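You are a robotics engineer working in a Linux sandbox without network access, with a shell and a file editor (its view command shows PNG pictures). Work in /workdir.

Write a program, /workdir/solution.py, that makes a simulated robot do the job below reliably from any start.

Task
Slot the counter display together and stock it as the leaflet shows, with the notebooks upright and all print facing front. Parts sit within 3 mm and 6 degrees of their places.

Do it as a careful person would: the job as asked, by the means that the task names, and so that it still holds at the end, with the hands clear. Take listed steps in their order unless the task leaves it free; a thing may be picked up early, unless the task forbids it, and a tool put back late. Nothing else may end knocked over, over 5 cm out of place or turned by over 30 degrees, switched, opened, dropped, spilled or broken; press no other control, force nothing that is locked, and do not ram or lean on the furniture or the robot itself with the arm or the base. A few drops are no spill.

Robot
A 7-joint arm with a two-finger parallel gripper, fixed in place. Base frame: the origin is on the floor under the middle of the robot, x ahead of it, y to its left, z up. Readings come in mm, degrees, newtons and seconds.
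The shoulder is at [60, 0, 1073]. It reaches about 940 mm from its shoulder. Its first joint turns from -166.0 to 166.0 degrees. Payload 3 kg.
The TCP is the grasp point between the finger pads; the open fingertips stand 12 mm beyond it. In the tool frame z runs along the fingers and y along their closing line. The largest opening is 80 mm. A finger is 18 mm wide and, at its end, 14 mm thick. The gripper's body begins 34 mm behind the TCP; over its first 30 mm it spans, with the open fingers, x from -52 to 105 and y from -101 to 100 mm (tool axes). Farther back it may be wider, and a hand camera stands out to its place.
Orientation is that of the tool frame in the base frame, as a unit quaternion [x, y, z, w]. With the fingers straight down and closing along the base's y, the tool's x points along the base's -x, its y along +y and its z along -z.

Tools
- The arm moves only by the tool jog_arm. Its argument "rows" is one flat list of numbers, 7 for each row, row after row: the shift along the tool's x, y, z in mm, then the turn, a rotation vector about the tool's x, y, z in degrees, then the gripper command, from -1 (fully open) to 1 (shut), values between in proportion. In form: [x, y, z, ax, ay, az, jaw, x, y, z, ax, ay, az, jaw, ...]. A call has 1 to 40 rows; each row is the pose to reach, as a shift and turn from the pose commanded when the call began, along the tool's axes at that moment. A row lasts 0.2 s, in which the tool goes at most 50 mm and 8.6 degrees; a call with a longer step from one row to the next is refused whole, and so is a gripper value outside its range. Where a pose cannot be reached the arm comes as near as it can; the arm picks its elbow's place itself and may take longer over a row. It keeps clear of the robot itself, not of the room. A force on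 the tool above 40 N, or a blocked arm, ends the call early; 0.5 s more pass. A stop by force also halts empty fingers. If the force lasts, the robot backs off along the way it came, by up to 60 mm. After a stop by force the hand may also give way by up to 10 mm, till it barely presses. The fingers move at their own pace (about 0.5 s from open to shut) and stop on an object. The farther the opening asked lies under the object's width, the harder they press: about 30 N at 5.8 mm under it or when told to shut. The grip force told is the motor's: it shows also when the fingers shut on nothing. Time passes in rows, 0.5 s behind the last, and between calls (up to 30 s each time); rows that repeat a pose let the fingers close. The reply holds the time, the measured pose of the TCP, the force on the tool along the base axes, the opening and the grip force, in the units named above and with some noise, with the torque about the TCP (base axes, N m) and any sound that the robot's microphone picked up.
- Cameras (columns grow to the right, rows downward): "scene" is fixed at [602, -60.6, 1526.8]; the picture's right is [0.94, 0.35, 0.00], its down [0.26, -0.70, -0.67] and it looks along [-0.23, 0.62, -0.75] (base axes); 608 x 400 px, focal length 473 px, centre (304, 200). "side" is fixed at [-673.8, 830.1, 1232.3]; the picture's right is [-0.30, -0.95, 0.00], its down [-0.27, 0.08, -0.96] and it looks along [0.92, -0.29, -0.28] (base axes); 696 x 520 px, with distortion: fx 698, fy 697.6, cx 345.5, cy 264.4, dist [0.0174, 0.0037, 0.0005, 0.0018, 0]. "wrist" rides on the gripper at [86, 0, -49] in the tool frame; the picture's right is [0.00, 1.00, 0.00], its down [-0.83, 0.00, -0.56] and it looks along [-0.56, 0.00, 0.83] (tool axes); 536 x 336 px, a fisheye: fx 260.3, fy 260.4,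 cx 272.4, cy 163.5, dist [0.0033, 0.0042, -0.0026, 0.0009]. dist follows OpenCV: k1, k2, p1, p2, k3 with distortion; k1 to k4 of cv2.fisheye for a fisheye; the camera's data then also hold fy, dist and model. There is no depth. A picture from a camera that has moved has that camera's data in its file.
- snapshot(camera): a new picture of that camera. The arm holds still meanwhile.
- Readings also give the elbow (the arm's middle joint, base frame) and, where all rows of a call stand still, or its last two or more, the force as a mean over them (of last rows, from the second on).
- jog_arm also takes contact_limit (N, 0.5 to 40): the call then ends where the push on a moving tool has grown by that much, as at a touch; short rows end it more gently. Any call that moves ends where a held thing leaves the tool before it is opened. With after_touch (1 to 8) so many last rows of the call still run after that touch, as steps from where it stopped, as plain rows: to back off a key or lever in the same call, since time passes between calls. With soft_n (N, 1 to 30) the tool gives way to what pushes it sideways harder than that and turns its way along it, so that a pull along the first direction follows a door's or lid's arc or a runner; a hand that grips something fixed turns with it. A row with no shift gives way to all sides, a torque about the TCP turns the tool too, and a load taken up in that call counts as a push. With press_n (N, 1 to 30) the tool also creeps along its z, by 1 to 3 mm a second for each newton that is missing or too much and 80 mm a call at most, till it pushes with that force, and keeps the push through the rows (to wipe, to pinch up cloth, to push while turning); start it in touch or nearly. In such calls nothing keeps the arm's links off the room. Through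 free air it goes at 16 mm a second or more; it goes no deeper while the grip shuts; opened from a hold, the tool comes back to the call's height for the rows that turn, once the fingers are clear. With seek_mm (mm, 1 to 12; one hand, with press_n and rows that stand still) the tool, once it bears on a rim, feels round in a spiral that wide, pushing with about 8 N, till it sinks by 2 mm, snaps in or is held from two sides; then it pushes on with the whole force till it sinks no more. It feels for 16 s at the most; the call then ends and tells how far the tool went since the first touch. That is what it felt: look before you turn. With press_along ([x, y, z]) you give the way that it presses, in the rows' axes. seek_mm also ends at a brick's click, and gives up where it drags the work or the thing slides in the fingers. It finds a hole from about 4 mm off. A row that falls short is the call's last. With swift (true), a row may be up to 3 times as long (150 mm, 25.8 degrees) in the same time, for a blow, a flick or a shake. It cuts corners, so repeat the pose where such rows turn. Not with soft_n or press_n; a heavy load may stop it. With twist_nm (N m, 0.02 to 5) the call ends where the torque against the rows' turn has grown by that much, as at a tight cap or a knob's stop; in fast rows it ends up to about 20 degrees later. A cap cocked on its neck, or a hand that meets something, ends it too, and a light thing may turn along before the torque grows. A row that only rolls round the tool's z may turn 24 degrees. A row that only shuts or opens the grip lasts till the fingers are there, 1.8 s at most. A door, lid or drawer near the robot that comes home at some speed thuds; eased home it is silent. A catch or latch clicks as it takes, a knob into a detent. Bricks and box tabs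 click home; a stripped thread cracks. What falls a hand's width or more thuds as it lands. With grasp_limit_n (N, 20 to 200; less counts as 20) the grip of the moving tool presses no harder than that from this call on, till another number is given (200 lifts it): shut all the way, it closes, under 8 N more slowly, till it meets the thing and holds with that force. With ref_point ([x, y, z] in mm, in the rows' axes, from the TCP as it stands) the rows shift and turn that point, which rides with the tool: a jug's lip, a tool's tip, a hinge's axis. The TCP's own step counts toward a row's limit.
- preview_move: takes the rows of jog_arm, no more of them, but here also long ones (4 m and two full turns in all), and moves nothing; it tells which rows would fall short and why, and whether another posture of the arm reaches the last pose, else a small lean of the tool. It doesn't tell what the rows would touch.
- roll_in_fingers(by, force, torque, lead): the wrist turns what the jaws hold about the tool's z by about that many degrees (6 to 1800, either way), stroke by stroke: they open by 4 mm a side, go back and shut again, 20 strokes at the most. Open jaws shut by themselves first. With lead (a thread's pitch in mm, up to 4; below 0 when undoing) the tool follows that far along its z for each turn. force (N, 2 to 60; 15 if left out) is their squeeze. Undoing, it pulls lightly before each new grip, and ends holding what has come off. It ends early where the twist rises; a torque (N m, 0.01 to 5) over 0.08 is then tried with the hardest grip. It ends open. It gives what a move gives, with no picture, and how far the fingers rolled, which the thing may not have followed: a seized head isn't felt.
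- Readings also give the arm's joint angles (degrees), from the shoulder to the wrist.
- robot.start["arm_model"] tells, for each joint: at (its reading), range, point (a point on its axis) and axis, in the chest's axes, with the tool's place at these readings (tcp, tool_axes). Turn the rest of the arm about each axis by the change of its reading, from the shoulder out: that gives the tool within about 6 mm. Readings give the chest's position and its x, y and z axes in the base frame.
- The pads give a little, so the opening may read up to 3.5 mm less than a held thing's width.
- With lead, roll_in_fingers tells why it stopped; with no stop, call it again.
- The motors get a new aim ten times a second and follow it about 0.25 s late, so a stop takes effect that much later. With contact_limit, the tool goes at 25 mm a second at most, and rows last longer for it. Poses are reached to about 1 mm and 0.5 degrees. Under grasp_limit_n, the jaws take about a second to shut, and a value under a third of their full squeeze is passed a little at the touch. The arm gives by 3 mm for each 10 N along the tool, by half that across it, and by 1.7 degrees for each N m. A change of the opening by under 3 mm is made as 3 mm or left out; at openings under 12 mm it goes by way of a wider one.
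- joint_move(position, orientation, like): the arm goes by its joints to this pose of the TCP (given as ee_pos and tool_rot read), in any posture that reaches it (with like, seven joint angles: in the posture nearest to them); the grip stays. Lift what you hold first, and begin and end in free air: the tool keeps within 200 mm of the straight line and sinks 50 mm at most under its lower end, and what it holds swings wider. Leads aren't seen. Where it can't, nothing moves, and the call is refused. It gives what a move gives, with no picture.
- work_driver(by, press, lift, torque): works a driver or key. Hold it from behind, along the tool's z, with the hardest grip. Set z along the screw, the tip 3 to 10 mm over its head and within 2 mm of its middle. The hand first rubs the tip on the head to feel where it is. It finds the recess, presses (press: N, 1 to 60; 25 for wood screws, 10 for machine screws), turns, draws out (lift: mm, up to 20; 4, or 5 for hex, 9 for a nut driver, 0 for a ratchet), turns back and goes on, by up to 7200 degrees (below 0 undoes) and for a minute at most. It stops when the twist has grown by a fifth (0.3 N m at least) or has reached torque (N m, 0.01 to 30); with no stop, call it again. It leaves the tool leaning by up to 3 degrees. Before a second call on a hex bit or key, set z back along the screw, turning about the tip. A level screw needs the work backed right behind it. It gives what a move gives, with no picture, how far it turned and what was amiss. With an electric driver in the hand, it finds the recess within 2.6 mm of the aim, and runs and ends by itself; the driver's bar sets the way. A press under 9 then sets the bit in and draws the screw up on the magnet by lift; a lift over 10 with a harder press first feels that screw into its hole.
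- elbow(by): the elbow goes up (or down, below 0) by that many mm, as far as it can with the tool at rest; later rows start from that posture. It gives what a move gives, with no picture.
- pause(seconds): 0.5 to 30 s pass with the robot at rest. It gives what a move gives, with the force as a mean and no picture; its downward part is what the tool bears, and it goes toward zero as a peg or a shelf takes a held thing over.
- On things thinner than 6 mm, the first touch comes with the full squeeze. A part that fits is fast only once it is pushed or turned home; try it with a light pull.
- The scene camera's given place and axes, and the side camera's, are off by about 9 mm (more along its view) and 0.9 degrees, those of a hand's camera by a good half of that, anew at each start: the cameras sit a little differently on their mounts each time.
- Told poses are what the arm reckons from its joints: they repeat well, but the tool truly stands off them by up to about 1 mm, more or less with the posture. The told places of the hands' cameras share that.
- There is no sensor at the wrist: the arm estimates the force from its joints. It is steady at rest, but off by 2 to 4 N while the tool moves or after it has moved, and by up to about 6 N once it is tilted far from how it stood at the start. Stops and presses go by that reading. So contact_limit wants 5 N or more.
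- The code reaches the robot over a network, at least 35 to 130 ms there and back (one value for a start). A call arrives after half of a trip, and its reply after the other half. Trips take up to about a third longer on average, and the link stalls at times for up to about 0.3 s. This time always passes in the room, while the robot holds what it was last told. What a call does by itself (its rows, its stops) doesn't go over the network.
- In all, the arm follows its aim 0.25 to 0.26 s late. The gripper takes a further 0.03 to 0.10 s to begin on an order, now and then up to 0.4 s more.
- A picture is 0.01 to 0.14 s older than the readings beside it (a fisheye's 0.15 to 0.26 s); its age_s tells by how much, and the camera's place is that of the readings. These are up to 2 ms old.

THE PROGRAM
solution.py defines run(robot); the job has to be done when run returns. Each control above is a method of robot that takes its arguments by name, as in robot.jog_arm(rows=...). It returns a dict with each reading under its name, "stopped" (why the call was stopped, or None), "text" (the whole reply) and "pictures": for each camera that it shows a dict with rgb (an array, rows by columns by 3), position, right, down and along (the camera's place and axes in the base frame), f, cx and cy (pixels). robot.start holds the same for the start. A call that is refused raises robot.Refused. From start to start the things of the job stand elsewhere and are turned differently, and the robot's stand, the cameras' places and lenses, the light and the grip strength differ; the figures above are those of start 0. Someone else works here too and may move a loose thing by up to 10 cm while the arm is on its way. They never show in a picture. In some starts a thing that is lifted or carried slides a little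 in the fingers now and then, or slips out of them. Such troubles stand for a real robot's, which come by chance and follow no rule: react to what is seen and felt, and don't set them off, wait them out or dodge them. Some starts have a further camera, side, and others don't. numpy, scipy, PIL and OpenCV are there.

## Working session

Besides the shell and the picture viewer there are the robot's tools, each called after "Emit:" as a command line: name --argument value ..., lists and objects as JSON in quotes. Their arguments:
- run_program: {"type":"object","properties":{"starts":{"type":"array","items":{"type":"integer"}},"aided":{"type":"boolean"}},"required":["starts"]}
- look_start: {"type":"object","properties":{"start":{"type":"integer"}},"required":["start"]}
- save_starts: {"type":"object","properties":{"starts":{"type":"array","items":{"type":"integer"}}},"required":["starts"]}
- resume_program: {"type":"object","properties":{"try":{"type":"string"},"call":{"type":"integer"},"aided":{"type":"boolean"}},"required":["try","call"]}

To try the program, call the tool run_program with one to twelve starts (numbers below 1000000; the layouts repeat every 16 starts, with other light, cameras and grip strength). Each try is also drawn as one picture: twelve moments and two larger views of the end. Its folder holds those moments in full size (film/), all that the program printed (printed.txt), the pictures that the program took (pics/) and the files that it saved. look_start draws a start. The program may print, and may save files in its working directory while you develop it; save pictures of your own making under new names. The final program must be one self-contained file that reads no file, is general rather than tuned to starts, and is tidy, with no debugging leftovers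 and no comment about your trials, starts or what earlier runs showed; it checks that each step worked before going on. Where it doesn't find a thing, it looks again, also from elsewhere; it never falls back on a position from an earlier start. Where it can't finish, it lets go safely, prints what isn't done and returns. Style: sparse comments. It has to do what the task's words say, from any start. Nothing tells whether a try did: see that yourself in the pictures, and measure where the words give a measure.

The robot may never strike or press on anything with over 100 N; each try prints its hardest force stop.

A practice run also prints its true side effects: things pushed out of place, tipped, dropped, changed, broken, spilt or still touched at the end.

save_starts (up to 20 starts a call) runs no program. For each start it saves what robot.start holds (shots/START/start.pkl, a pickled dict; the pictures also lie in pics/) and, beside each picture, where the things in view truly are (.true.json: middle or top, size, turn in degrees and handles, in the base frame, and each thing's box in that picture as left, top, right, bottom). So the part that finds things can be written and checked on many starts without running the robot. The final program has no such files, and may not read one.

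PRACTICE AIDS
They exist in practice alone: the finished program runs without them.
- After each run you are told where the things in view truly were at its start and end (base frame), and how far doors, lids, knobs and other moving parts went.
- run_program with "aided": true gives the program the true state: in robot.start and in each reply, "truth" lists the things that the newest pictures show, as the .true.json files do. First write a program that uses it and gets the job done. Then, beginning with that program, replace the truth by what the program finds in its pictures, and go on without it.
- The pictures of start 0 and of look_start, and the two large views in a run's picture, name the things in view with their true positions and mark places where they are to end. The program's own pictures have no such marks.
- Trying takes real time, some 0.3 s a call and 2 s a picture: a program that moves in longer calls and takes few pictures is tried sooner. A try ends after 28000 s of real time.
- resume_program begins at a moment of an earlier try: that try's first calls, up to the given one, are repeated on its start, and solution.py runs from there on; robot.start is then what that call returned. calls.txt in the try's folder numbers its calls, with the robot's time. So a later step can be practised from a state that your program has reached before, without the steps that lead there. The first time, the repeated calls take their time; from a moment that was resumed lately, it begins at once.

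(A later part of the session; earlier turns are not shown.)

```bash
cd /workdir; ls; ls dev; wc -l dev/p*.py; cat dev/p1_geo.py
```

```text
dev
pics
runs
shots
solution.py
start0
tmp
all8.sh
build.py
fits.pkl
hooks.txt
k1.py
lib.py
o1.txt
o2.txt
p1_geo.py
p2_vis.py
p3_find.py
p4_arm.py
p5_job.py
s14.pkl
s14b.pkl
show.py
summ.py
t1.py
t10.py
t11.py
t12.py
t13.py
t14.py
t15.py
t16.py
t17.py
t2.py
t20.py
t3.py
t4.py
t5.py
t6.py
t7.py
t8.py
t9.py
top.py
x1.txt
  299 dev/p1_geo.py
  190 dev/p2_vis.py
  137 dev/p3_find.py
  194 dev/p4_arm.py
  555 dev/p5_job.py
 1375 total
"""Slots the counter display together and stocks it, guided by the wrist camera.

Lengths are mm and angles degrees. A part's own frame has x along its width, y through
its thickness (print faces -y) and z up from its foot.
"""
import functools
import itertools

import cv2
import numpy as np
from scipy.ndimage import gaussian_filter1d
from scipy.spatial import ConvexHull
from scipy.spatial.transform import Rotation

TABLE = 740.0
SHOULDER = np.array([60.0, 0.0, 1073.0])

# Colours as they look beside the table's, which gives the white balance.
COLOURS = {
    "table": (110, 114, 126), "plinth": (190, 172, 160), "slot": (55, 47, 43), "face": (205, 165, 124),
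    "edge": (116, 86, 66), "holder": (86, 63, 50), "orange": (245, 155, 70), "post": (185, 143, 113),
    "green": (72, 145, 100), "blue": (70, 92, 168), "red": (172, 46, 84), "black": (60, 56, 61),
    "pages": (190, 174, 178), "paper": (225, 205, 198), "pad": (60, 57, 58), "finger": (190, 182, 184),
}
MATERIALS = list(COLOURS)
PALETTE = np.array(list(COLOURS.values()), np.float32)


# ---------------------------------------------------------------- poses

def pose(shift=(0, 0, 0), turn=(0, 0, 0)):
    m = np.eye(4)
    m[:3, :3] = Rotation.from_rotvec(np.asarray(turn, float), degrees=True).as_matrix()
    m[:3, 3] = shift
    return m


def standing(x, y, z, yaw=0.0):
    return pose((x, y, z), (0, 0, yaw))


def inverse(m):
    return np.linalg.inv(m)


def carry(m, points):
    return np.asarray(points, float) @ m[:3, :3].T + m[:3, 3]


def twist(m):
    return np.r_[m[:3, 3], Rotation.from_matrix(m[:3, :3]).as_rotvec(degrees=True)]


def heading(m):
    return np.degrees(np.arctan2(m[1, 0], m[0, 0]))


def bearing(p):
    return np.degrees(np.arctan2(p[1] - SHOULDER[1], p[0] - SHOULDER[0]))


def radius(p):
    return np.hypot(p[0] - SHOULDER[0], p[1] - SHOULDER[1])


def polar(azimuth, r, z):
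    a = np.radians(azimuth)
    return np.array([SHOULDER[0] + r * np.cos(a), SHOULDER[1] + r * np.sin(a), z])


def wrap(angle):
    return (angle + 180) % 360 - 180


def unit(v):
    return v / (np.linalg.norm(v, axis=-1, keepdims=True) + 1e-9)


# ---------------------------------------------------------------- shapes

class Solid:
    """A convex piece; its faces across y have one material, the others another."""
    PLANES = 14

    def __init__(self, corners, face, rim=None):
        self.corners = np.array(corners, float)
        equations = ConvexHull(self.corners).equations
        planes = equations[np.unique(equations.round(3) + 0.0, axis=0, return_index=True)[1]]
        on = np.abs(self.corners @ planes[:, :3].T + planes[:, 3]) < 1e-3
        self.edges = [(self.corners[i], self.corners[j])
                      for i, j in itertools.combinations(range(len(on)), 2) if (on[i] & on[j]).sum() > 1]
        self.planes = planes[np.arange(self.PLANES) % len(planes)]
        self.material = np.where(np.abs(self.planes[:, 1]) > 0.99, MATERIALS.index(face), MATERIALS.index(rim or face))


def plate(outline, y=(-2, 2), face="face", rim="edge"):
    return Solid([(x, side, z) for x, z in outline for side in y], face, rim)


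def block(x, y, z, face, rim=None):
    return Solid(list(itertools.product(x, y, z)), face, rim)


def peg(x, y, rings, material, sides=12):
    turns = (np.arange(sides) + 0.5) * 2 * np.pi / sides
    return Solid([(x + r * np.cos(a), y + r * np.sin(a), z) for r, z in rings for a in turns], material)


def mirrored(outline):
    return [[(side * x, z) for x, z in outline] for side in (-1, 1)]


SLOT_X, SLOT_Y, HOLE_X, HOLE_Y, PLINTH_TOP = 90.0, -13.0, 60.0, 32.0, 22.0
PITCH, GAP = 17.0, 2.25
POST_Y = 5.75


def plinth_shape():
    top = (PLINTH_TOP, PLINTH_TOP + 0.02)
    solids = [block((-112, 112), (-55, 55), (0, PLINTH_TOP), "plinth")]
    for s in (-1, 1):
        solids += [block((s * 5, s * 84), (-9.5, 0.5), (PLINTH_TOP, 52), "plinth"),
                   block((s * SLOT_X - 2.3, s * SLOT_X + 2.3), (SLOT_Y - 25.3, SLOT_Y + 25.3), top, "slot"),
                   peg(s * HOLE_X, HOLE_Y, [(4.3, z) for z in top], "slot")]
    return solids


def side_shape():
    a, b = PITCH - GAP, PITCH + GAP
    return [plate(outline) for outline in (
        [(-23.5, 0), (23.5, 0), (25, 1.5), (25, 14), (-25, 14), (-25, 1.5)],
        [(-34, 14), (34, 14), (34, 34), (-34, 34)],
        [(-34, 34), (-b, 34), (-b, 68), (-b - 1, 72.6), (-34, 52)],
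        [(-a, 34), (-GAP, 34), (-GAP, 93), (-GAP - 1, 98), (1 - a, 82.4), (-a, 76)],
        [(GAP, 34), (a, 34), (a, 113), (a - 1, 118), (10, 118), (GAP + 1, 107.9), (GAP, 102)],
        [(b, 34), (34, 34), (34, 118), (b + 1, 118), (b, 113)])]


def cross_shape(height):
    a, b = SLOT_X - GAP, SLOT_X + GAP
    outlines = [[(1 - a, 0), (a - 1, 0), (a, 4), (a, 20), (-a, 20), (-a, 4)],
                [(-104, 20), (104, 20), (104, 36), (-104, 36)]]
    outlines += mirrored([(b + 1, 0), (104, 0), (104, 20), (b, 20), (b, 4)])
    outlines += mirrored([(GAP, 36), (104, 36), (104, height - 5), (99, height), (GAP + 1, height), (GAP, height - 4)])
    return [plate(outline) for outline in outlines]


def divider_shape():
    a, b = PITCH - GAP, PITCH + GAP
    outlines = [[(-30, 16), (30, 16), (30, 105), (0, 105), (-30, 40)]]
    outlines += mirrored([(b + 1, 0), (30, 0), (30, 16), (b, 16), (b, 4)])
    outlines += mirrored([(GAP + 1, 0), (a - 1, 0), (a, 4), (a, 16), (GAP, 16), (GAP, 4)])
    return [plate(outline) for outline in outlines]


def notebook_shape(colour):
    layers = ((-4.05, -3.7), colour), ((-3.7, 3.7), "pages"), ((3.7, 4.05), colour)
    return [block((-36, 40.3), y, (0, 127), material) for y, material in layers]


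def header_shape():
    solids = [block((-95, 95), (-2 - POST_Y, 2 - POST_Y), (178, 244), "orange")]
    for x in (-HOLE_X, HOLE_X):
        solids += [peg(x, 0, [(3.9, 4), (3.9, 214)], "post", 8), peg(x, 0, [(2, 0), (3.9, 4)], "post", 8)]
    return solids


def holder_shape(grooves):
    solids = [block((-112, 112), (-110, 110), (0, 8), "holder")]
    for y, width in grooves:
        solids += [block((-108, 108), (y + s * width / 2, y + s * (width / 2 + 8)), (8, 24), "holder") for s in (-1, 1)]
    return solids


def leaflet_shape():
    lean = pose(turn=(-30, 0, 0))
    return [Solid(carry(lean, list(itertools.product((-213, 213), (0, 3), (0, 305)))), "paper")]


def finger_shape(opening):
    solids, g = [], opening / 2
    for s in (-1, 1):
        shank = ((8.1, -6), (15, -6), (18, -21), (27, -21), (18, -40), (27, -40))
        solids += [block((-8.45, 8.45), (s * g, s * (g + 9.4)), (-5.95, 9.45), "pad"),
                   block((-8.45, 8.45), (s * (g + 9.4), s * (g + 14)), (-5.95, 9.45), "finger"),
                   Solid([(x, s * (g + y), z) for x in (-8.45, 8.45) for y, z in shank[:4]], "finger"),
                   Solid([(x, s * (g + y), z) for x in (-10, 10) for y, z in shank[2:]], "finger")]
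    return solids


class Body:
    """A rigid thing, posed in its parent's frame. It may stand off its rest pose by about play."""

    def __init__(self, name, solids, parent=None, rest=None, play=(0.6, 0.3, 0.2, 1.5, 0.2, 0.2)):
        self.name, self.play = name, play
        self.put(parent, rest)
        self.reshape(solids)

    def put(self, parent, rest):
        self.parent, self.rest, self.local = parent, rest, rest

    def reshape(self, solids):
        self.solids = solids
        self.planes = np.array([s.planes for s in solids])
        self.material = np.array([s.material for s in solids])
        self.corners = np.vstack([s.corners for s in solids])
        self.edges = np.array([(a, b) for s in solids for a, b in s.edges if np.linalg.norm(b - a) > 1.5])
        self.skin = self.surface()

    def edge_points(self, eye, spacing, near):
        """Points along the edges with their directions, about spacing radians apart as seen from eye or from near."""
        a, b = self.edges[:, 0], self.edges[:, 1]
        eye = carry(inverse(self.world), eye)
        angle = np.minimum(np.linalg.norm(unit(a - eye) - unit(b - eye), axis=1), np.linalg.norm(a - b, axis=1) / near) / spacing
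        count = np.where(angle > 0.3, np.ceil(angle).astype(int) + 1, 0)
        edge = np.repeat(np.arange(len(a)), count)
        share = (np.arange(len(edge)) - (np.cumsum(count) - count)[edge] + 1) / (count[edge] + 1)
        return a[edge] + share[:, None] * (b - a)[edge], unit(b - a)[edge]

    def surface(self, spacing=7.0):
        points = []
        for solid in self.solids:
            for a, b, c in solid.corners[ConvexHull(solid.corners).simplices]:
                n, m = (int(np.linalg.norm(d - a) / spacing * 2) + 1 for d in (b, c))
                u, v = np.meshgrid(np.linspace(0, 1, n + 1), np.linspace(0, 1, m + 1))
                points.append((a + u[..., None] * (b - a) + v[..., None] * (c - a))[u + v < 1.001])
        points = np.vstack(points)
        return points[np.unique(np.floor(points / spacing), axis=0, return_index=True)[1]]

    @property
    def world(self):
        return self.local if self.parent is None else self.parent.world @ self.local

    def within(self, other):
        return self is other or (self.parent is not None and self.parent.within(other))


def cast(bodies, origin, rays):
    """Follows unit rays to the first surface: its distance, body, material and normal."""
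    down = np.minimum(rays[:, 2], -1e-3)
    depth = (TABLE - origin[2]) / down
    owner, material = np.full(len(rays), -1), np.zeros(len(rays), int)
    normal = np.tile([0.0, 0.0, 1.0], (len(rays), 1))
    for index, body in enumerate(bodies):
        m = body.world
        start, along = carry(inverse(m), origin), rays @ m[:3, :3] + 1e-12
        t0, t1 = (body.corners.min(0) - start) / along, (body.corners.max(0) - start) / along
        near = np.flatnonzero(np.maximum(np.minimum(t0, t1).max(1), 0) <= np.maximum(t0, t1).min(1))
        if not len(near):
            continue
        slope = np.einsum("ni,spi->nsp", along[near], body.planes[..., :3])
        t = -(body.planes[..., :3] @ start + body.planes[..., 3]) / slope
        entries = np.where(slope < 0, t, -np.inf)
        entry = entries.max(2)
        entry[(entry <= 0) | (entry > np.where(slope > 0, t, np.inf).min(2))] = np.inf
        solid, row = entry.argmin(1), np.arange(len(near))
        first = entry[row, solid] < depth[near]
        hit, solid, row = near[first], solid[first], row[first]
        face = entries[row, solid].argmax(1)
        depth[hit], owner[hit], material[hit] = entry[row, solid], index, body.material[solid, face]
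        normal[hit] = body.planes[solid, face, :3] @ m[:3, :3].T
    return depth, owner, material, normal


class Scene:
    """What is known of the work place."""

    def __init__(self):
        self.plinth = Body("plinth", plinth_shape())
        self.book_holder = Body("book holder", holder_shape([(-90, 4.8), (-35, 4.8), (25, 9.6), (90, 9.6)]))
        self.board_holder = Body("board holder", holder_shape([(-90, 4.8), (-35, 4.8), (25, 4.8)])
                                 + [block((-80, 80), (75.5, 105), (8, 40), "holder")])
        self.leaflet = Body("leaflet", leaflet_shape())
        self.hand, self.opening = Body("hand", finger_shape(0)), -1
        books, boards = self.book_holder, self.board_holder
        self.sides = [Body("side board", side_shape(), books, standing(x, -90, 8)) for x in (-58, 58)]
        self.divider = Body("divider", divider_shape(), books, standing(0, -35, 8))
        self.notebooks = [Body(colour + " notebook", notebook_shape(colour), books, standing(x, y, 8), (1.5, 1, 0.2, 1.5, 0.2, 1))
                          for colour, x, y in (("green", -57, 25), ("blue", 57, 25), ("black", -57, 90), ("red", 57, 90))]
        self.boards = [Body(name + " cross board", cross_shape(height), boards, standing(0, y, 8))
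                       for name, height, y in (("low", 48, -90), ("medium", 74, -35), ("tall", 100, 25))]
        self.header = Body("header", header_shape(), boards, standing(0, 90, 8), (1, 1, 1, 1.5, 0.3, 0.5))
        self.parts = self.sides + self.boards + [self.divider] + self.notebooks + [self.header]
        self.bases = [self.plinth, books, boards, self.leaflet]

    def set_hand(self, where, opening):
        if opening != self.opening:
            self.hand.reshape(finger_shape(opening))
            out = np.abs(self.hand.edges[..., 1]).max(1) - opening / 2
            self.hand.edges = self.hand.edges[(out > 1) & (out < 10)]  # only the pads' outer edges are sharp
            self.opening = opening
        self.hand.local = where

    def known(self):
        return [b for b in self.bases + self.parts + [self.hand]
                if b.local is not None and (b.parent is None or b.parent.local is not None)]

    def group(self, base):
        return [b for b in self.bases + self.parts if b.within(base)]
```

```bash
cd /workdir; cat dev/p4_arm.py
```

```text
# ---------------------------------------------------------------- moving

DOWN = np.diag([-1.0, 1, -1, 1])
STRETCH = 706.0
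SLACK = 30.0  # room kept under a carried part, in case it slides down in the fingers
HAND_BOXES = np.array([
    [(-28, -101, -107), (28, 101, -34)],   # body
    [(-55, -25, -85), (-28, 25, -45)],
    [(75, -18, -82), (113, 18, -44)],      # camera
    [(28, -15, -95), (95, 15, -68)],
    [(-48, -90, -165), (48, 90, -107)],    # last link
], float)


class Trouble(Exception):
    """A step went wrong; it may be tried again."""


class Dropped(Trouble):
    """The held part has slipped out of the fingers."""


def pointing_down(position, yaw, lean=0.0):
    """A hand pose whose camera looks towards yaw; lean swings the fingers that way."""
    return standing(*position, yaw) @ pose(turn=(0, -lean, 0)) @ DOWN


def shifted(m, x=0.0, y=0.0, z=0.0):
    return pose((x, y, z)) @ m


def coordinates(hand):
    """Azimuth, radius, height, yaw from the azimuth, and tilt: smooth to move in for this arm."""
    axis = np.cross((0, 0, -1), hand[:3, 2])
    tilt = unit(axis) * np.degrees(np.arctan2(np.linalg.norm(axis), -hand[2, 2]))
    yaw, azimuth = heading(pose(turn=-tilt) @ hand @ DOWN), bearing(hand[:3, 3])
    return np.r_[azimuth, radius(hand[:3, 3]), hand[2, 3], wrap(yaw - azimuth - 45) + 45,
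                 carry(standing(0, 0, 0, -yaw), tilt)[:2]]


def from_coordinates(c):
    return standing(*polar(*c[:3]), c[0] + c[3]) @ pose(turn=(c[4], c[5], 0)) @ DOWN


def between(start, goal, step, eased=False):
    """Poses from start (left out) to goal, at most step mm or a fifth as many degrees apart."""
    a, b = coordinates(start), coordinates(goal)
    d = b - a
    length = np.linalg.norm([np.radians(d[0]) * max(a[1], b[1]), d[1], d[2]])
    count = max(1, int(np.ceil(max(length / step, np.linalg.norm([d[0] + d[3], d[4], d[5]]) * 5 / step))))
    speeds = np.r_[0.3, 0.7, np.ones(count - 2), 0.7, 0.3] if eased and count > 2 else np.ones(count)
    return [from_coordinates(a + d * share) for share in np.cumsum(speeds) / speeds.sum()]


def links(hand):
    """Where the flange, wrist and elbow would be with the elbow up."""
    axis = hand[:3, 2]
    flange = hand[:3, 3] - 207 * axis
    forearm = flange - SHOULDER
    for _ in range(3):
        wrist = flange - 88 * unit(forearm - forearm @ axis * axis)
        span, way = np.linalg.norm(wrist - SHOULDER), unit(wrist - SHOULDER)
        along = (327 ** 2 - 393 ** 2 + span ** 2) / (2 * span)
        elbow = SHOULDER + along * way + np.sqrt(max(327 ** 2 - along ** 2, 0)) * unit((0, 0, 1) - way[2] * way)
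        forearm = wrist - elbow
    return flange, wrist, elbow


def in_reach(hand):
    flange, wrist, _ = links(hand)
    x, y, _ = (wrist - flange) @ hand[:3, :3]
    turns = wrap(np.degrees(np.arctan2(y, x)) - 45), coordinates(hand)[3] - 45
    return np.linalg.norm(wrist - SHOULDER) < STRETCH and np.abs(turns).max() < 154


def pulled_in(hand):
    """The pose, drawn towards the robot as far as the arm's length asks."""
    c = coordinates(hand)
    while np.linalg.norm(links(from_coordinates(c))[1] - SHOULDER) > STRETCH - 12 and c[1] > 300:
        c[1] -= 8
    return from_coordinates(c)


def box_distance(points, lo, hi):
    out = np.maximum(lo - points, points - hi)
    return (np.linalg.norm(out.clip(0), axis=-1) + out.max(-1).clip(None, 0)).min(initial=99)


def clearance(hand, cloud, load=None):
    """How far the hand, the wrist and a load (body, pose in the hand) stay from the points."""
    near = cloud[np.linalg.norm(cloud - hand[:3, 3], axis=1) < 380]
    gaps = [box_distance(carry(inverse(hand), near)[:, None], HAND_BOXES[:, 0], HAND_BOXES[:, 1])]
    for a, b in itertools.pairwise(links(hand)):
        along = ((near - a) @ (b - a) / ((b - a) @ (b - a))).clip(0, 1)
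        gaps.append(np.linalg.norm(near - a - along[:, None] * (b - a), axis=1).min(initial=999) - 62)
    if load:
        body, local = load
        gaps.append(box_distance(carry(inverse(hand @ local), near), body.corners.min(0) - (0, 0, SLACK), body.corners.max(0)) + 4)
    return min(gaps)


def way_clearance(poses, cloud, load=None, enough=-99):
    least = 99
    for hand in [poses[0]] + [h for a, b in itertools.pairwise(poses) for h in between(a, b, 16)]:
        least = min(least, clearance(hand, cloud, load) if in_reach(hand) else -99)
        if least <= enough:
            break
    return least


def way_out(low, height, cloud, load=None):
    """The clearest way from a pose among the things up to the travelling height, and its clearance."""
    wanted = min(clearance(low, cloud, load) - 1, 18)
    best, best_gap = [low], -99
    sidesteps = [(0, 0)] + [(d, a) for d in (35, 70, 110) for a in range(0, 360, 45)]
    for distance, angle in sidesteps:
        a = np.radians(coordinates(low)[[0, 3]].sum() + angle)
        aside = shifted(low, distance * np.cos(a), distance * np.sin(a))
        top = pulled_in(shifted(aside, z=max(height - low[2, 3], 0)))
        way = [low] + [aside] * (distance > 0) + [top]
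        gap = way_clearance(way, cloud, load, best_gap + 3)
        if gap > best_gap + 3:
            best, best_gap = way, gap
        if best_gap >= wanted:
            break
    return best, best_gap


class Arm:
    def __init__(self, robot):
        self.robot, self.reading = robot, robot.start
        self.lens, self.fix, self.jaw, self.held = Lens(), np.eye(4), -1.0, None
        self.mount = inverse(self.read_pose()) @ View(robot.start["pictures"]["wrist"], self.lens, None, 0).told

    def read_pose(self):
        m = pose(self.reading["ee_pos"])
        m[:3, :3] = Rotation.from_quat(self.reading["tool_rot"]).as_matrix()
        return m

    @property
    def pose(self):
        """The hand's pose, made to agree with the camera's in the last picture."""
        return self.read_pose() @ self.fix

    @property
    def opening(self):
        return self.reading["opening"]

    def look(self):
        view = View(self.robot.snapshot(camera="wrist")["pictures"]["wrist"], self.lens, None, self.opening)
        view.hand, view.read = view.told @ inverse(self.mount), self.read_pose()
        self.fix = inverse(view.read) @ view.hand
        return view

    def follow(self, poses, **options):
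        """Runs through the poses; tells whether nothing stopped the arm."""
        while poses:
            here = self.pose
            turned = [abs((coordinates(p) - coordinates(here))[[0, 3]].sum()) > 150 for p in poses[:39]]
            count = turned.index(True) if any(turned) else len(turned)
            part, poses = poses[:count], poses[count:]
            rows = [np.r_[twist(inverse(here) @ p), self.jaw] for p in part + part[-1:]]
            self.reading = self.robot.jog_arm(rows=np.ravel(rows).tolist(), **options)
            if self.held and (self.opening < 1.5 or "left the tool" in (self.reading["stopped"] or "")):
                raise Dropped(f"the {self.held.name} has slipped out of the fingers")
            if self.reading["stopped"] or "out of reach" in self.reading["text"]:
                note("stop", self.reading["stopped"] or "out of reach", self.reading["ee_pos"], self.reading["wrist_force"])  #D
                return False
        return True

    def move(self, *goals, step=40):
        way = [p for a, b in itertools.pairwise((self.pose,) + goals) for p in between(a, b, step, eased=True)]
        if not self.follow(way):
            raise Trouble(self.reading["stopped"] or "out of reach")

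    def feel(self, *goals, force=6, step=1.5):
        """Moves slowly until something is touched; tells whether the goal was reached without a touch."""
        way = [p for a, b in itertools.pairwise((self.pose,) + goals) for p in between(a, b, step)]
        return self.follow(way, contact_limit=force)

    def sound(self, goal):
        """Like feel, but a touch counts only if it is felt twice in the same place."""
        last = self.pose + np.inf
        while not self.feel(goal):
            if np.linalg.norm((self.pose - last)[:3, 3]) < 1.5:
                return False
            last = self.pose
        return True

    def grip(self, opening):
        self.jaw = 1 - opening / 40
        self.reading = self.robot.jog_arm(rows=[0, 0, 0, 0, 0, 0, self.jaw] * 3)
```

```bash
cd /workdir; cat dev/p5_job.py
```

```text
# ---------------------------------------------------------------- the job

CLEAR = TABLE + 285
FLAT = (5, 5, 0, 0, 0, 3)
UNSURE = (2, 1.5, 3, 2, 1.5, 1)
IN_PLANE = np.array([1, 0, 1, 0, 1, 0])


HALF_TURN = standing(0, 0, 0, 180)
LEAN = 12.0


class Step:
    """Where a part goes and how it may be held.

    Shifted by beside, its foot would land on something entry mm above the seat. mouth tells how it gets
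    in: "slot" is a plain one, "stepped" has one wall higher than the other, others are chamfered.
    """

    def __init__(self, part, base, seat, entry, beside, grasps, mouth=None, turnable=False):
        self.part, self.base, self.seat, self.entry, self.beside = part, base, seat, entry, beside
        self.grasps, self.mouth, self.hover = grasps, mouth, (*beside, entry + SLACK + 12)
        self.turns = [np.eye(4)] + [HALF_TURN] * turnable

    def leaning(self, side, shift, share=1.0):
        """The part's pose in the base when it leans, with the foot's lower edge shifted from the mouth."""
        toe = np.array([0, side * self.part.corners[:, 1].max(), 0])
        return self.seat @ pose(toe + shift + (0, 0, self.entry), (-side * share * LEAN, 0, 0)) @ pose(-toe)


def grasp(x, z, side, y=0.0, tilt=0.0):
    """The hand's pose in a part's frame, with the camera towards side * x."""
    return pointing_down((x, y, z), 90 + 90 * side, tilt)


def grasps_at(*places):
    return [grasp(x, z, side) for x, z in places for side in (1, -1)]


def leaflet_steps(scene):
    plinth, steps = scene.plinth, []
    for side, s in zip(scene.sides, (-1, 1)):
        steps.append(Step(side, plinth, standing(s * SLOT_X, SLOT_Y, 8, 90), 14, (0, -5.5 * s), grasps_at((8, 88), (14, 100)), "slot"))
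    for board, y, entry, beside, z in zip(scene.boards, (-PITCH, 0, PITCH), (58.6, 84, 104), (-3, -3, 6), (42.5, 68.5, 88)):
        steps.append(Step(board, plinth, standing(0, SLOT_Y + y, PLINTH_TOP), entry, (6, beside),
                          [grasp(30 * s, z, s) for s in (1, -1)], "stepped" if beside < 0 else None, turnable=True))
    steps[-1].grasps = [grasp(end * x, 87, side * end, tilt=side * tilt)
                        for x, tilt in ((30, 0), (40, 16), (30, 24), (62, 0)) for side in (1, -1) for end in (1, -1)]
    steps.append(Step(scene.divider, plinth, standing(0, SLOT_Y, 42, 90), 80, (7, 7), grasps_at((12, 96))))
    books = {book.name.split()[0]: book for book in scene.notebooks}
    for colour, x, row in (("green", 45, 0), ("red", -45, 0), ("blue", -45, 1), ("black", 45, 1)):
        seat = standing(x, SLOT_Y + PITCH * (row - 0.5), (PLINTH_TOP, 52)[row])
        steps.append(Step(books[colour], plinth, seat, (100, 70)[row], (0, (10, 3)[row]), grasps_at((2, (107, 111)[row]))))
    steps.append(Step(scene.header, plinth, standing(0, HOLE_Y, 8), 14, (0, 10),
                      [grasp(x, 216, s, -POST_Y) for x in (0, 45, -45) for s in (1, -1)]))
    return steps


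class Job:
    def __init__(self, robot):
        self.robot, self.arm, self.scene = robot, Arm(robot), Scene()
        self.steps = leaflet_steps(self.scene)
        self.homes = {part: (part.parent, part.rest) for part in self.scene.parts}
        self.homes[self.scene.boards[2]] = self.homes[self.scene.boards[0]]
        self.dragged, self.done = {}, []

    # ------------------------------------------------------------ looking

    def overview(self, azimuth, r=520):
        self.rise()
        self.arm.move(pointing_down(polar(azimuth, r, max(TABLE + 390, self.height())), azimuth, -10))
        return self.arm.look()

    def survey(self):
        scene, fixed = self.scene, self.robot.start["pictures"]["scene"]
        eye, along = np.array(fixed["position"]), np.array(fixed["along"])
        middle = bearing(eye + along * (TABLE - eye[2]) / along[2])
        self.arm.grip(80)
        views = [self.overview(middle + turn) for turn in (30, 0, -30)]
        further = [(middle + turn, r) for turn, r in ((-60, 520), (60, 520), (15, 620), (-15, 420), (95, 520), (-95, 520))]
        for base in scene.bases:
            while not find(scene, views[-4:], base, calibrated=base is not scene.plinth):
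                if further:
                    azimuth, r = further.pop(0)
                    views.append(self.overview(np.clip(azimuth, -150, 150), r))
                elif base is scene.leaflet:
                    break
                else:
                    raise Trouble(f"the {base.name} was not found")
            if base is scene.plinth:
                self.calibrate()
            note("found", base.name, twist(base.local)[[0, 1, 5]] if base.local is not None else None)  #D

    def calibrate(self):
        """Finds how the camera sits on the hand from pictures of the plinth and the fingers taken all round."""
        scene, arm, plinth = self.scene, self.arm, self.scene.plinth
        for _ in range(3):
            centre, shots = plinth.world[:3, 3], []
            for turn, back, z in ((-85, 40, 310), (0, 0, 400), (85, 40, 310), (175, -20, 310)):
                yaw = bearing(centre) + turn
                arm.move(pulled_in(pointing_down(carry(standing(*centre, yaw), (-back, 0, z)), yaw, -8)))
                shots.append(arm.look())
            error = np.mean([twist(inverse(v.read @ arm.mount) @ v.told) for v in shots], 0)
            arm.mount = arm.mount @ pose(error[:3], error[3:])
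            for view in shots:
                view.hand = view.told @ inverse(arm.mount)
            freedom = {plinth: FLAT, arm.lens: MOUNT}
            refine(scene, shots, freedom, (8, 6, 4, 3, 2, 1))
            sets = refine(scene, shots, freedom, (5, 4, 3, 2, 1, 0.7), also=[scene.hand])
            note("lens", twist(arm.lens.local), [(e.support(plinth), e.support(scene.hand)) for e in sets])  #D
            if min(edges.support(plinth) for edges in sets) > 0.62:
                return
            arm.lens.local = np.eye(4)
            find(scene, shots[-1:], plinth, calibrated=False)
        raise Trouble("the plinth was lost from sight")

    def track(self, view, base, span=10, loose=None):
        """Updates the poses of a standing thing and its parts from a view; gives the edges if it was seen there."""
        group = self.scene.group(base)
        before = [body.local for body in group]
        freedom = {body: FLAT if body is base else UNSURE if body is loose else body.play for body in group}
        for reach in (0, span):
            if reach:
                search(self.scene, view, base, (reach, reach, 0, 0, 0, reach / 2))
            edges, = refine(self.scene, [view], freedom, (3, 2, 1, 0.7))
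            note("track", base.name, twist(inverse(before[0]) @ base.local)[[0, 1, 5]], edges.support(), len(edges.uv), [edges.support(b) for b in edges.bodies])  #D
            if edges.support() > 0.58:
                return edges
            for body, local in zip(group, before):
                body.local = local

    def locate(self, base):
        """Checks from above where a thing stands, and looks for it if it has been moved."""
        view = self.arm.look()
        if self.track(view, base):
            return
        note("trouble", "moved?", base.name)  #D
        if find(self.scene, [view], base):
            return
        centre = base.world[:3, 3]
        for turn, r in ((0, -90), (10, -150), (-10, -30)):
            if find(self.scene, [self.overview(bearing(centre) + turn, min(radius(centre) + r, 660))], base):
                return
        raise Trouble(f"the {base.name} was not found")

    # ------------------------------------------------------------ ways

    def cloud(self, without=None):
        things = [b for b in self.scene.known() if b is not without and not b.within(self.scene.hand)]
        points = np.vstack([carry(b.world, b.skin) for b in things] + [np.zeros((0, 3))])
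        return points[points[:, 2] > TABLE + 15]

    def load(self):
        held = self.arm.held
        return held and (held, held.local)

    def height(self, load=None):
        """The hand's height for travelling above everything."""
        load = load or self.load()
        if not load:
            return CLEAR + 50
        hang = carry(load[1], load[0].corners)[:, 2].max()
        return max(CLEAR + 50, hang + (TABLE + 205 if load[0] is self.scene.header else CLEAR))

    def rise(self):
        here = self.arm.pose
        if here[2, 3] < self.height() - 15:
            way, gap = way_out(here, self.height(), self.cloud(), self.load())
            self.arm.move(*(way[1:] or [pulled_in(shifted(here, z=self.height() - here[2, 3]))]), step=30)

    def travel(self, goal):
        """Goes to where the hand can come down to goal from. A part is carried no higher than it must be."""
        here, cloud, load, top = self.arm.pose, self.cloud(), self.load(), self.height()
        lowest = max(here[2, 3], goal[2, 3]) if load and self.scene.leaflet.local is not None else top
        for height in [*np.arange(lowest, top, 30), top]:
            up, down = (way_out(end, height, cloud, load)[0] for end in (here, goal))
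            if way_clearance([up[-1], down[-1]], cloud, load, 7) > 7:
                break
        note("travel", height - TABLE, len(up), len(down))  #D
        self.arm.move(*up[1:], step=30)
        self.arm.move(down[-1])

    def approach(self, base, goal):
        """Travels to base, checks where it stands and comes down to goal, given in its frame."""
        for _ in range(3):
            planned = base.world @ goal
            self.travel(planned)
            self.locate(base)
            if np.linalg.norm((base.world @ goal - planned)[:3, 3]) < 12 and np.linalg.norm((self.arm.pose - planned)[:2, 3]) < 200:
                break
        way, gap = way_out(base.world @ goal, self.arm.pose[2, 3], self.cloud(), self.load())
        note("way", len(way), gap)  #D
        if gap < -1:
            raise Trouble(f"no clear way to the {base.name}")
        self.arm.move(*way[::-1], step=25)

    def lift_for(self, part):
        """How far a part must be raised to be free of its holder."""
        return SLACK + (42 if part is self.scene.header else 25)

    def opening_for(self, part):
        return 18 if part in self.scene.notebooks else 13

    def above(self, part, hold):
        """The hand's pose, in the part's frame, with the fingertips just clear of its top."""
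        return shifted(hold, z=part.corners[:, 2].max() - hold[2, 3] + 19)

    def reach_clearance(self, part, hold):
        cloud, clear = self.cloud(part), part.world @ self.above(part, hold)
        gap = way_clearance([part.world @ hold, clear], cloud)
        return min(gap, way_out(clear, self.height(), cloud)[1]) if gap > 0 else gap

    def pick_clearance(self, part, hold):
        cloud, hand, load = self.cloud(part), part.world @ hold, (part, inverse(hold))
        lifted = shifted(hand, z=self.lift_for(part))
        gap = min(way_clearance([hand, lifted], cloud), self.reach_clearance(part, hold))
        return min(gap, way_out(lifted, self.height(load), cloud, load)[1]) if gap > 0 else gap

    def lean_side(self, step, hold):
        """The side that a part can best lean to as it enters its slot, and the room there."""
        cloud = self.cloud(step.part)
        return max((way_clearance([step.base.world @ step.leaning(side, (0, 0, -2)) @ hold], cloud), side) for side in (1, -1))[::-1]

    def place_clearance(self, step, hold):
        cloud, load = self.cloud(step.part), (step.part, inverse(hold))
        hand, hover = step.base.world @ step.seat @ hold, step.base.world @ step.seat @ pose(step.hover) @ hold
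        gap = way_clearance([hand, shifted(hand, z=step.entry), hover], cloud)
        if step.mouth == "slot":
            gap = min(gap, self.lean_side(step, hold)[1])
        return min(gap, way_out(hover, self.height(load), cloud, load)[1]) if gap > 0 else gap

    def choose(self, step):
        """The room at both ends with the first grasp that has enough, or else with the roomiest; and that grasp."""
        best = (-99, -99, None)
        for rank, hold in enumerate(step.grasps):
            gap = self.pick_clearance(step.part, hold)
            if min(gap, 7) - 0.4 * rank > best[0] and gap > 0:
                gap = min(gap, max(self.place_clearance(step, turn @ hold) for turn in step.turns))
                best = max(best, (min(gap, 7) - 0.4 * rank, gap, hold), key=lambda option: option[0])
            if best[0] > 7 - 0.4 * (rank + 1):
                break
        note("choose", step.part.name, best[1], rank)  #D
        return best[1:]

    def choose_pull(self, step):
        """The room for drawing a board along its groove from under the header's sign, the grasp and the new pose."""
        board, best = step.part, (-99, None, None)
        start = board.local
        for end in (1, -1):
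            goal = pose((end * 85 - start[0, 3], 0, 0)) @ start
            for (x, tilt), side in itertools.product(((85, 32), (87, 36), (88, 40)), (1, -1)):
                hold = grasp(end * x, 86, side * end, tilt=side * tilt)
                gap = self.reach_clearance(board, hold)
                board.local = goal
                if gap > max(best[0], 0):
                    ahead = carry(inverse(board.world), self.cloud(board)) * (end, 1, 1)
                    gap = min(gap, self.reach_clearance(board, hold), box_distance(ahead, (40, -2, 0), (104, 2, 100)) - 4)
                if gap > max(best[0], 0):
                    best = max(best, (min(gap, self.choose(step)[0]), hold, goal), key=lambda option: option[0])
                board.local = start
                if best[0] > 3:
                    return best
        return best

    # ------------------------------------------------------------ handling

    def take(self, part, hold):
        arm, base = self.arm, part.parent
        arm.grip(self.opening_for(part) + 6 * (base is not self.scene.plinth))
        self.approach(base, part.local @ self.above(part, hold))
        if not self.track(arm.look(), base, 5):
            raise Trouble(f"the {base.name} is not where it was")
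        note("part", offset(part))  #D
        arm.move(part.world @ self.above(part, hold), step=10)
        if not arm.feel(part.world @ hold, force=7, step=3):
            raise Trouble(f"the fingers met something at the {part.name}")
        arm.grip(0)
        if not 2 < arm.opening < 10:
            arm.grip(self.opening_for(part))
            raise Trouble(f"the {part.name} was missed")
        note("taken", twist(inverse(part.world) @ arm.pose @ inverse(hold)), arm.reading["grasp_force"], arm.reading["joint angles"])  #D
        taken = twist(inverse(hold) @ inverse(part.world) @ arm.pose) * IN_PLANE
        part.put(self.scene.hand, inverse(hold @ pose(taken[:3], taken[3:])))
        arm.held = part

    def aim(self, frame, foot):
        """The hand's pose that brings the held part's foot to a point in frame; a slight tilt is left as it is."""
        part, here = self.arm.held, self.arm.pose
        goal = frame @ inverse(part.local)
        if np.linalg.norm(twist(inverse(goal) @ here)[3:]) < 0.55:
            goal[:3, :3] = here[:3, :3]
        return shifted(goal, *(carry(frame, foot) - carry(goal, part.local[:3, 3])))

    def foot(self, frame):
        return carry(inverse(frame) @ self.arm.pose, self.arm.held.local[:3, 3])

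    def has_slid(self, step, frame):
        """Lowers the part beside the mouth: if it touches early, it hangs lower in the fingers than it did."""
        part = self.arm.held
        if self.arm.sound(self.aim(frame, (*step.beside, step.entry + 4))):
            return False
        slide = self.foot(frame)[2] - step.entry - 0.5
        note("slide", slide, self.arm.opening)  #D
        part.put(part.parent, part.local @ pose((0, 0, -slide)))
        self.arm.move(shifted(self.arm.pose, z=4), step=4)
        return True

    def toe_in(self, step, frame):
        """Sets the foot's edge into a plain slot with the part leaning, slides it to the wall and rights it."""
        arm, hold, half = self.arm, inverse(self.arm.held.local), step.part.corners[:, 1].max()
        side = self.lean_side(step, hold)[0]
        for x, y in ((0, 0), (1.2, 0), (-1.2, 0), (0, 1), (0, -1), (2.4, 0.5), (-2.4, -0.5)):
            first, *rest = (step.base.world @ step.leaning(side, (x, y + side * across, z), share) @ hold for across, z, share in (
                (-half, 4, 1), (-half, -2, 1), (2, -3, 1), (2, -5, 0), (0, -7, 0)))
            arm.move(first, step=8)
            arm.feel(*rest[:2], force=10, step=1)
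            arm.feel(*rest[2:], force=8, step=2.5)
            note("toe", (x, y), self.foot(frame), arm.reading["wrist_force"])  #D
            if self.foot(frame)[2] < step.entry - 4.5:
                return True
            arm.move(shifted(arm.pose, z=7), step=4)
        return False

    def enter(self, step, frame):
        """Brings the part from beside the mouth into it; tells whether that worked."""
        if step.mouth == "slot":
            return self.toe_in(step, frame)
        if step.mouth == "stepped":
            x, z = step.beside[0], step.entry
            self.arm.feel(*[self.aim(frame, foot) for foot in ((x, 1.3, z + 4), (x, 1.3, z - 3), (x, 0.3, z - 8), (x, 0.3, z - 24))], force=9)
            note("stepped", self.foot(frame), self.arm.reading["wrist_force"])  #D
            self.arm.feel(self.aim(frame, (0, 0, self.foot(frame)[2])))
        else:
            self.arm.move(self.aim(frame, (0, 0, step.entry + 4)), step=4)
        return True

    def push_home(self, step, frame):
        """Lowers the held part onto its seat, feeling round where it sticks; tells whether it got there."""
        arm, far = self.arm, 9 if step.part is self.scene.header else 3
        along = [(s * k, 0) for k in range(1, far + 1) for s in (1, -1)]
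        across = [(0, 1), (0, -1), (1, 1), (-1, -1), (1, -1), (-1, 1), (0, 2), (0, -2)]
        stride = (2.5, 1.8) if step.part is self.scene.header else (1.3, 0.9)
        centre = aside = self.foot(frame)[:2] * (step.mouth == "slot")
        left, lowest = [], np.inf
        while True:
            arm.feel(*[self.aim(frame, (*aside, z)) for z in (self.foot(frame)[2], -4)])
            foot = self.foot(frame)
            note("insert", aside, foot, twist(inverse(frame) @ arm.pose @ step.part.local)[3:], arm.reading["wrist_force"])  #D
            if foot[2] < 4:
                return True
            if foot[2] < lowest - 4:
                centre, lowest = foot[:2] if foot[2] < step.entry - 6 else aside, foot[2]
                left = along[:4] + across + along[4:] if foot[2] < 26 else across[:2] + along[:2] + across[2:] + along[2:]
            if not left:
                return False
            aside = centre + np.multiply(left.pop(0), stride)
            arm.move(shifted(arm.pose, z=5), step=4)

    def place(self, step):
        arm, part, base = self.arm, step.part, step.base
        turn = max(step.turns, key=lambda turn: self.place_clearance(step, turn @ inverse(part.local)))
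        part.put(part.parent, part.local @ turn)
        self.approach(base, step.seat @ pose(step.hover) @ inverse(part.local))
        if not self.track(arm.look(), base, 5):
            raise Trouble(f"the {base.name} is not where it was")
        frame = base.world @ step.seat
        note("hover", twist(inverse(frame) @ part.world))  #D
        arm.move(self.aim(frame, step.hover), step=6)
        if self.has_slid(step, frame) and base is self.scene.plinth and part is not self.scene.header:
            trouble = f"the {part.name} has slid in the fingers"
        elif self.enter(step, frame) and self.push_home(step, frame):
            return self.release(base, step.seat)
        else:
            trouble = f"the {part.name} does not go in"
        arm.move(shifted(arm.pose, z=step.hover[2] - self.foot(frame)[2]), step=5)
        raise Trouble(trouble)

    def release(self, base, seat):
        arm, part = self.arm, self.arm.held
        hold, arm.held = inverse(part.local), None
        arm.grip(self.opening_for(part))
        part.put(base, seat)
        arm.move(shifted(arm.pose, z=max(self.above(part, hold)[2, 3] - hold[2, 3], 15) + 6), step=8)

    def look_at(self, part):
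        """Takes a picture of a standing part's face from nearby."""
        arm, cloud, here = self.arm, self.cloud(), self.arm.pose
        front = -part.world[:3, 1]
        ways = [[here, shifted(here, z=up), shifted(here, *(side * 55 * front + (0, 0, up)))]
                for up in (25, 60, 100) for side in (1, -1)]
        way = next((w for w in ways if way_clearance(w, cloud, enough=8) > 8), None)
        if way:
            arm.move(*way[1:], step=25)
        else:
            self.rise()
        return arm.look()

    def is_seated(self, step):
        part = step.part
        edges = self.track(self.look_at(part), step.base, 5, loose=part)
        off = offset(part, (part.corners.min(0) + part.corners.max(0)) / 2)
        note("seated", off, edges and edges.support(part))  #D
        return edges and edges.support(part) > 0.4 and np.linalg.norm(off[:2]) < 8 and off[2] < 3 and np.linalg.norm(off[3:]) < 6

    def handle(self, base, goal):
        """The hold, on the plinth's riser or a holder's rails, with most room for sliding it to goal; and that room."""
        if base is self.scene.plinth:
            holds = [grasp(x * side, 42, side, -4.5) for x in (-20, 20) for side in (1, -1)]
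        else:
            holds = [grasp(x, 23, side, y) for y in (-90, -35) for x in (0, -70, 70) for side in (1, -1)]
        start, gaps = base.local, np.full(len(holds), 10.0)
        for base.local in (goal, start):
            cloud = self.cloud()
            for k, hold in enumerate(holds):
                hand = base.world @ hold
                gaps[k] = min(gaps[k], way_clearance([hand, shifted(hand, z=40)], cloud, enough=0))
                if gaps[k] > 0:
                    gaps[k] = min(gaps[k], way_out(shifted(hand, z=40), self.height(), cloud)[1])
        return holds[gaps.argmax()], gaps.max()

    def drag(self, base, goal):
        """Slides the plinth or a holder over the table."""
        arm, width = self.arm, 10 if base is self.scene.plinth else 21
        hold, gap = self.handle(base, goal)
        note("drag", base.name, (goal - base.local)[:2, 3], twist(hold), gap)  #D
        if gap < 1:
            raise Trouble(f"there is no room to move the {base.name}")
        arm.grip(width + 15)
        self.approach(base, shifted(hold, z=40))
        if not self.track(arm.look(), base, 5):
            raise Trouble(f"the {base.name} is not where it was")
        arm.move(base.world @ shifted(hold, z=26), step=10)
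        try:
            if not arm.feel(base.world @ hold, force=7, step=3):
                raise Trouble(f"the fingers met something at the {base.name}")
            arm.grip(0)
            if not -4 < arm.opening - width < 2:
                raise Trouble(f"the {base.name} was missed")
            self.dragged.setdefault(base, base.local)
            hold = inverse(base.world) @ arm.pose
            arrived = arm.feel(goal @ hold, force=20, step=4)
            moved = arm.pose @ inverse(hold)
            base.local = standing(*moved[:2, 3], TABLE, heading(moved))
            note("drag", arrived, arm.reading["wrist_force"], arm.opening)  #D
        finally:
            arm.grip(width + 15)
            arm.move(shifted(arm.pose, z=40), step=10)
        self.locate(base)

    def may_slide(self, base, goal):
        others = np.vstack([carry(b.world, b.skin) for b in self.scene.known() if not (b.within(base) or b is self.scene.hand)])
        others = others[others[:, 2] < TABLE + 140] * (1, 1, 0)
        size = base.corners.max(0) * (1, 1, 0) + (0, 0, 50)
        gaps = [box_distance(carry(inverse(base.local + (goal - base.local) * share), others) * (1, 1, 0), -size, size)
                for share in (0, 0.3, 0.6, 1)]
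        return min(gaps[1:]) > min(gaps[0], 6)

    def helpful_move(self, plan, step):
        """The shortest slide of a holder or the plinth after which plan finds room for the step."""
        moves = list(itertools.product([step.part.parent], range(25, 146, 20), (0, 25, -25, 50, -50)))
        moves += itertools.product(self.scene.bases[:3], (25, 45, 70), range(0, 360, 30))
        for base, distance, turn in sorted(moves, key=lambda move: move[1] + 30 * (abs(wrap(move[2])) > 50)):
            start, a = base.local, np.radians(bearing(base.local[:3, 3]) + turn)
            short, goal = (shifted(start, -d * np.cos(a), -d * np.sin(a)) for d in (distance - 5, distance))
            free = self.may_slide(base, goal)
            for base.local in (short, goal):
                free = free and plan(step)[0] > 1.5 and (base is not self.scene.plinth or self.leaves_room())
            base.local = start
            if free and self.handle(base, goal)[1] > 2:
                return base, goal

    def make_room(self, plan, step):
        """Gives what plan finds for the step, first sliding something out of the way or nearer if need be."""
        gap, *found = plan(step)
        move = gap < 1.5 and self.helpful_move(plan, step)
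        if move:
            self.drag(*move)
            gap, *found = plan(step)
        if gap < 0:
            raise Trouble(f"there is no room to move the {step.part.name}")
        return found

    def leaves_room(self):
        """Whether the arm reaches all places in the display."""
        return all(any(in_reach(step.base.world @ step.seat @ pose((0, 0, z)) @ turn @ hold) for hold in step.grasps for turn in step.turns)
                   for step in self.steps if step.part not in self.done for z in (0, step.hover[2]))

    def transfer(self, step):
        self.take(step.part, *self.make_room(self.choose, step))
        self.arm.move(shifted(self.arm.pose, z=self.lift_for(step.part)), step=8)
        self.place(step)

    def draw_out(self, step):
        """Pulls the board under the header's sign along its groove, holding it aslant by an end."""
        board, holder = step.part, step.part.parent
        hold, goal = self.make_room(self.choose_pull, step)
        start = board.local
        self.take(board, hold)
        self.arm.feel(pose(holder.world[:3, :3] @ (goal - start)[:3, 3]) @ self.arm.pose, force=12, step=4)
        self.release(holder, standing(self.foot(holder.world)[0], start[1, 3], 8))

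    def retry(self, action, *arguments):
        for tries_left in range(5, -1, -1):
            try:
                return action(*arguments)
            except Trouble as trouble:
                note("trouble", str(trouble))  #D
                if isinstance(trouble, Dropped) or not tries_left:
                    raise

    def homeward(self, part):
        holder, rest = self.homes[part]
        if part is self.scene.header:
            return Step(part, holder, rest, 32, (0, 10), [])
        return Step(part, holder, rest, 16, (0, -4.4 - part.corners[:, 1].max()), [], "slot")

    def install(self, step):
        scene, part = self.scene, step.part
        note("=====", part.name, self.arm.reading["t"])  #D
        if self.arm.held:
            self.place(self.homeward(part))
        if part is scene.boards[2] and part.local[1, 3] > 0 and abs(part.local[0, 3]) < 70:
            self.draw_out(step)
        self.transfer(step)
        if not self.is_seated(step):
            note("trouble", "not seated")  #D
        self.done.append(part)

    def put_holders_back(self):
        for holder, where in self.dragged.items():
            if holder is not self.scene.plinth and np.linalg.norm((holder.local - where)[:3, 3]) > 30:
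                self.retry(self.drag, holder, where)

    def run(self):
        try:
            self.survey()
            for step in self.steps:
                self.retry(self.install, step)
            self.put_holders_back()
        except Trouble as trouble:
            print("Stopped:", trouble)
            for _ in range(2):  #D
                self.arm.look()  #D
                self.robot.pause(seconds=1)  #D
            self.robot.snapshot(camera="scene")  #D
        self.rise()
        for step in self.steps:
            if step.part not in self.done:
                print("Not done:", step.part.name)


def run(robot):
    Job(robot).run()
```

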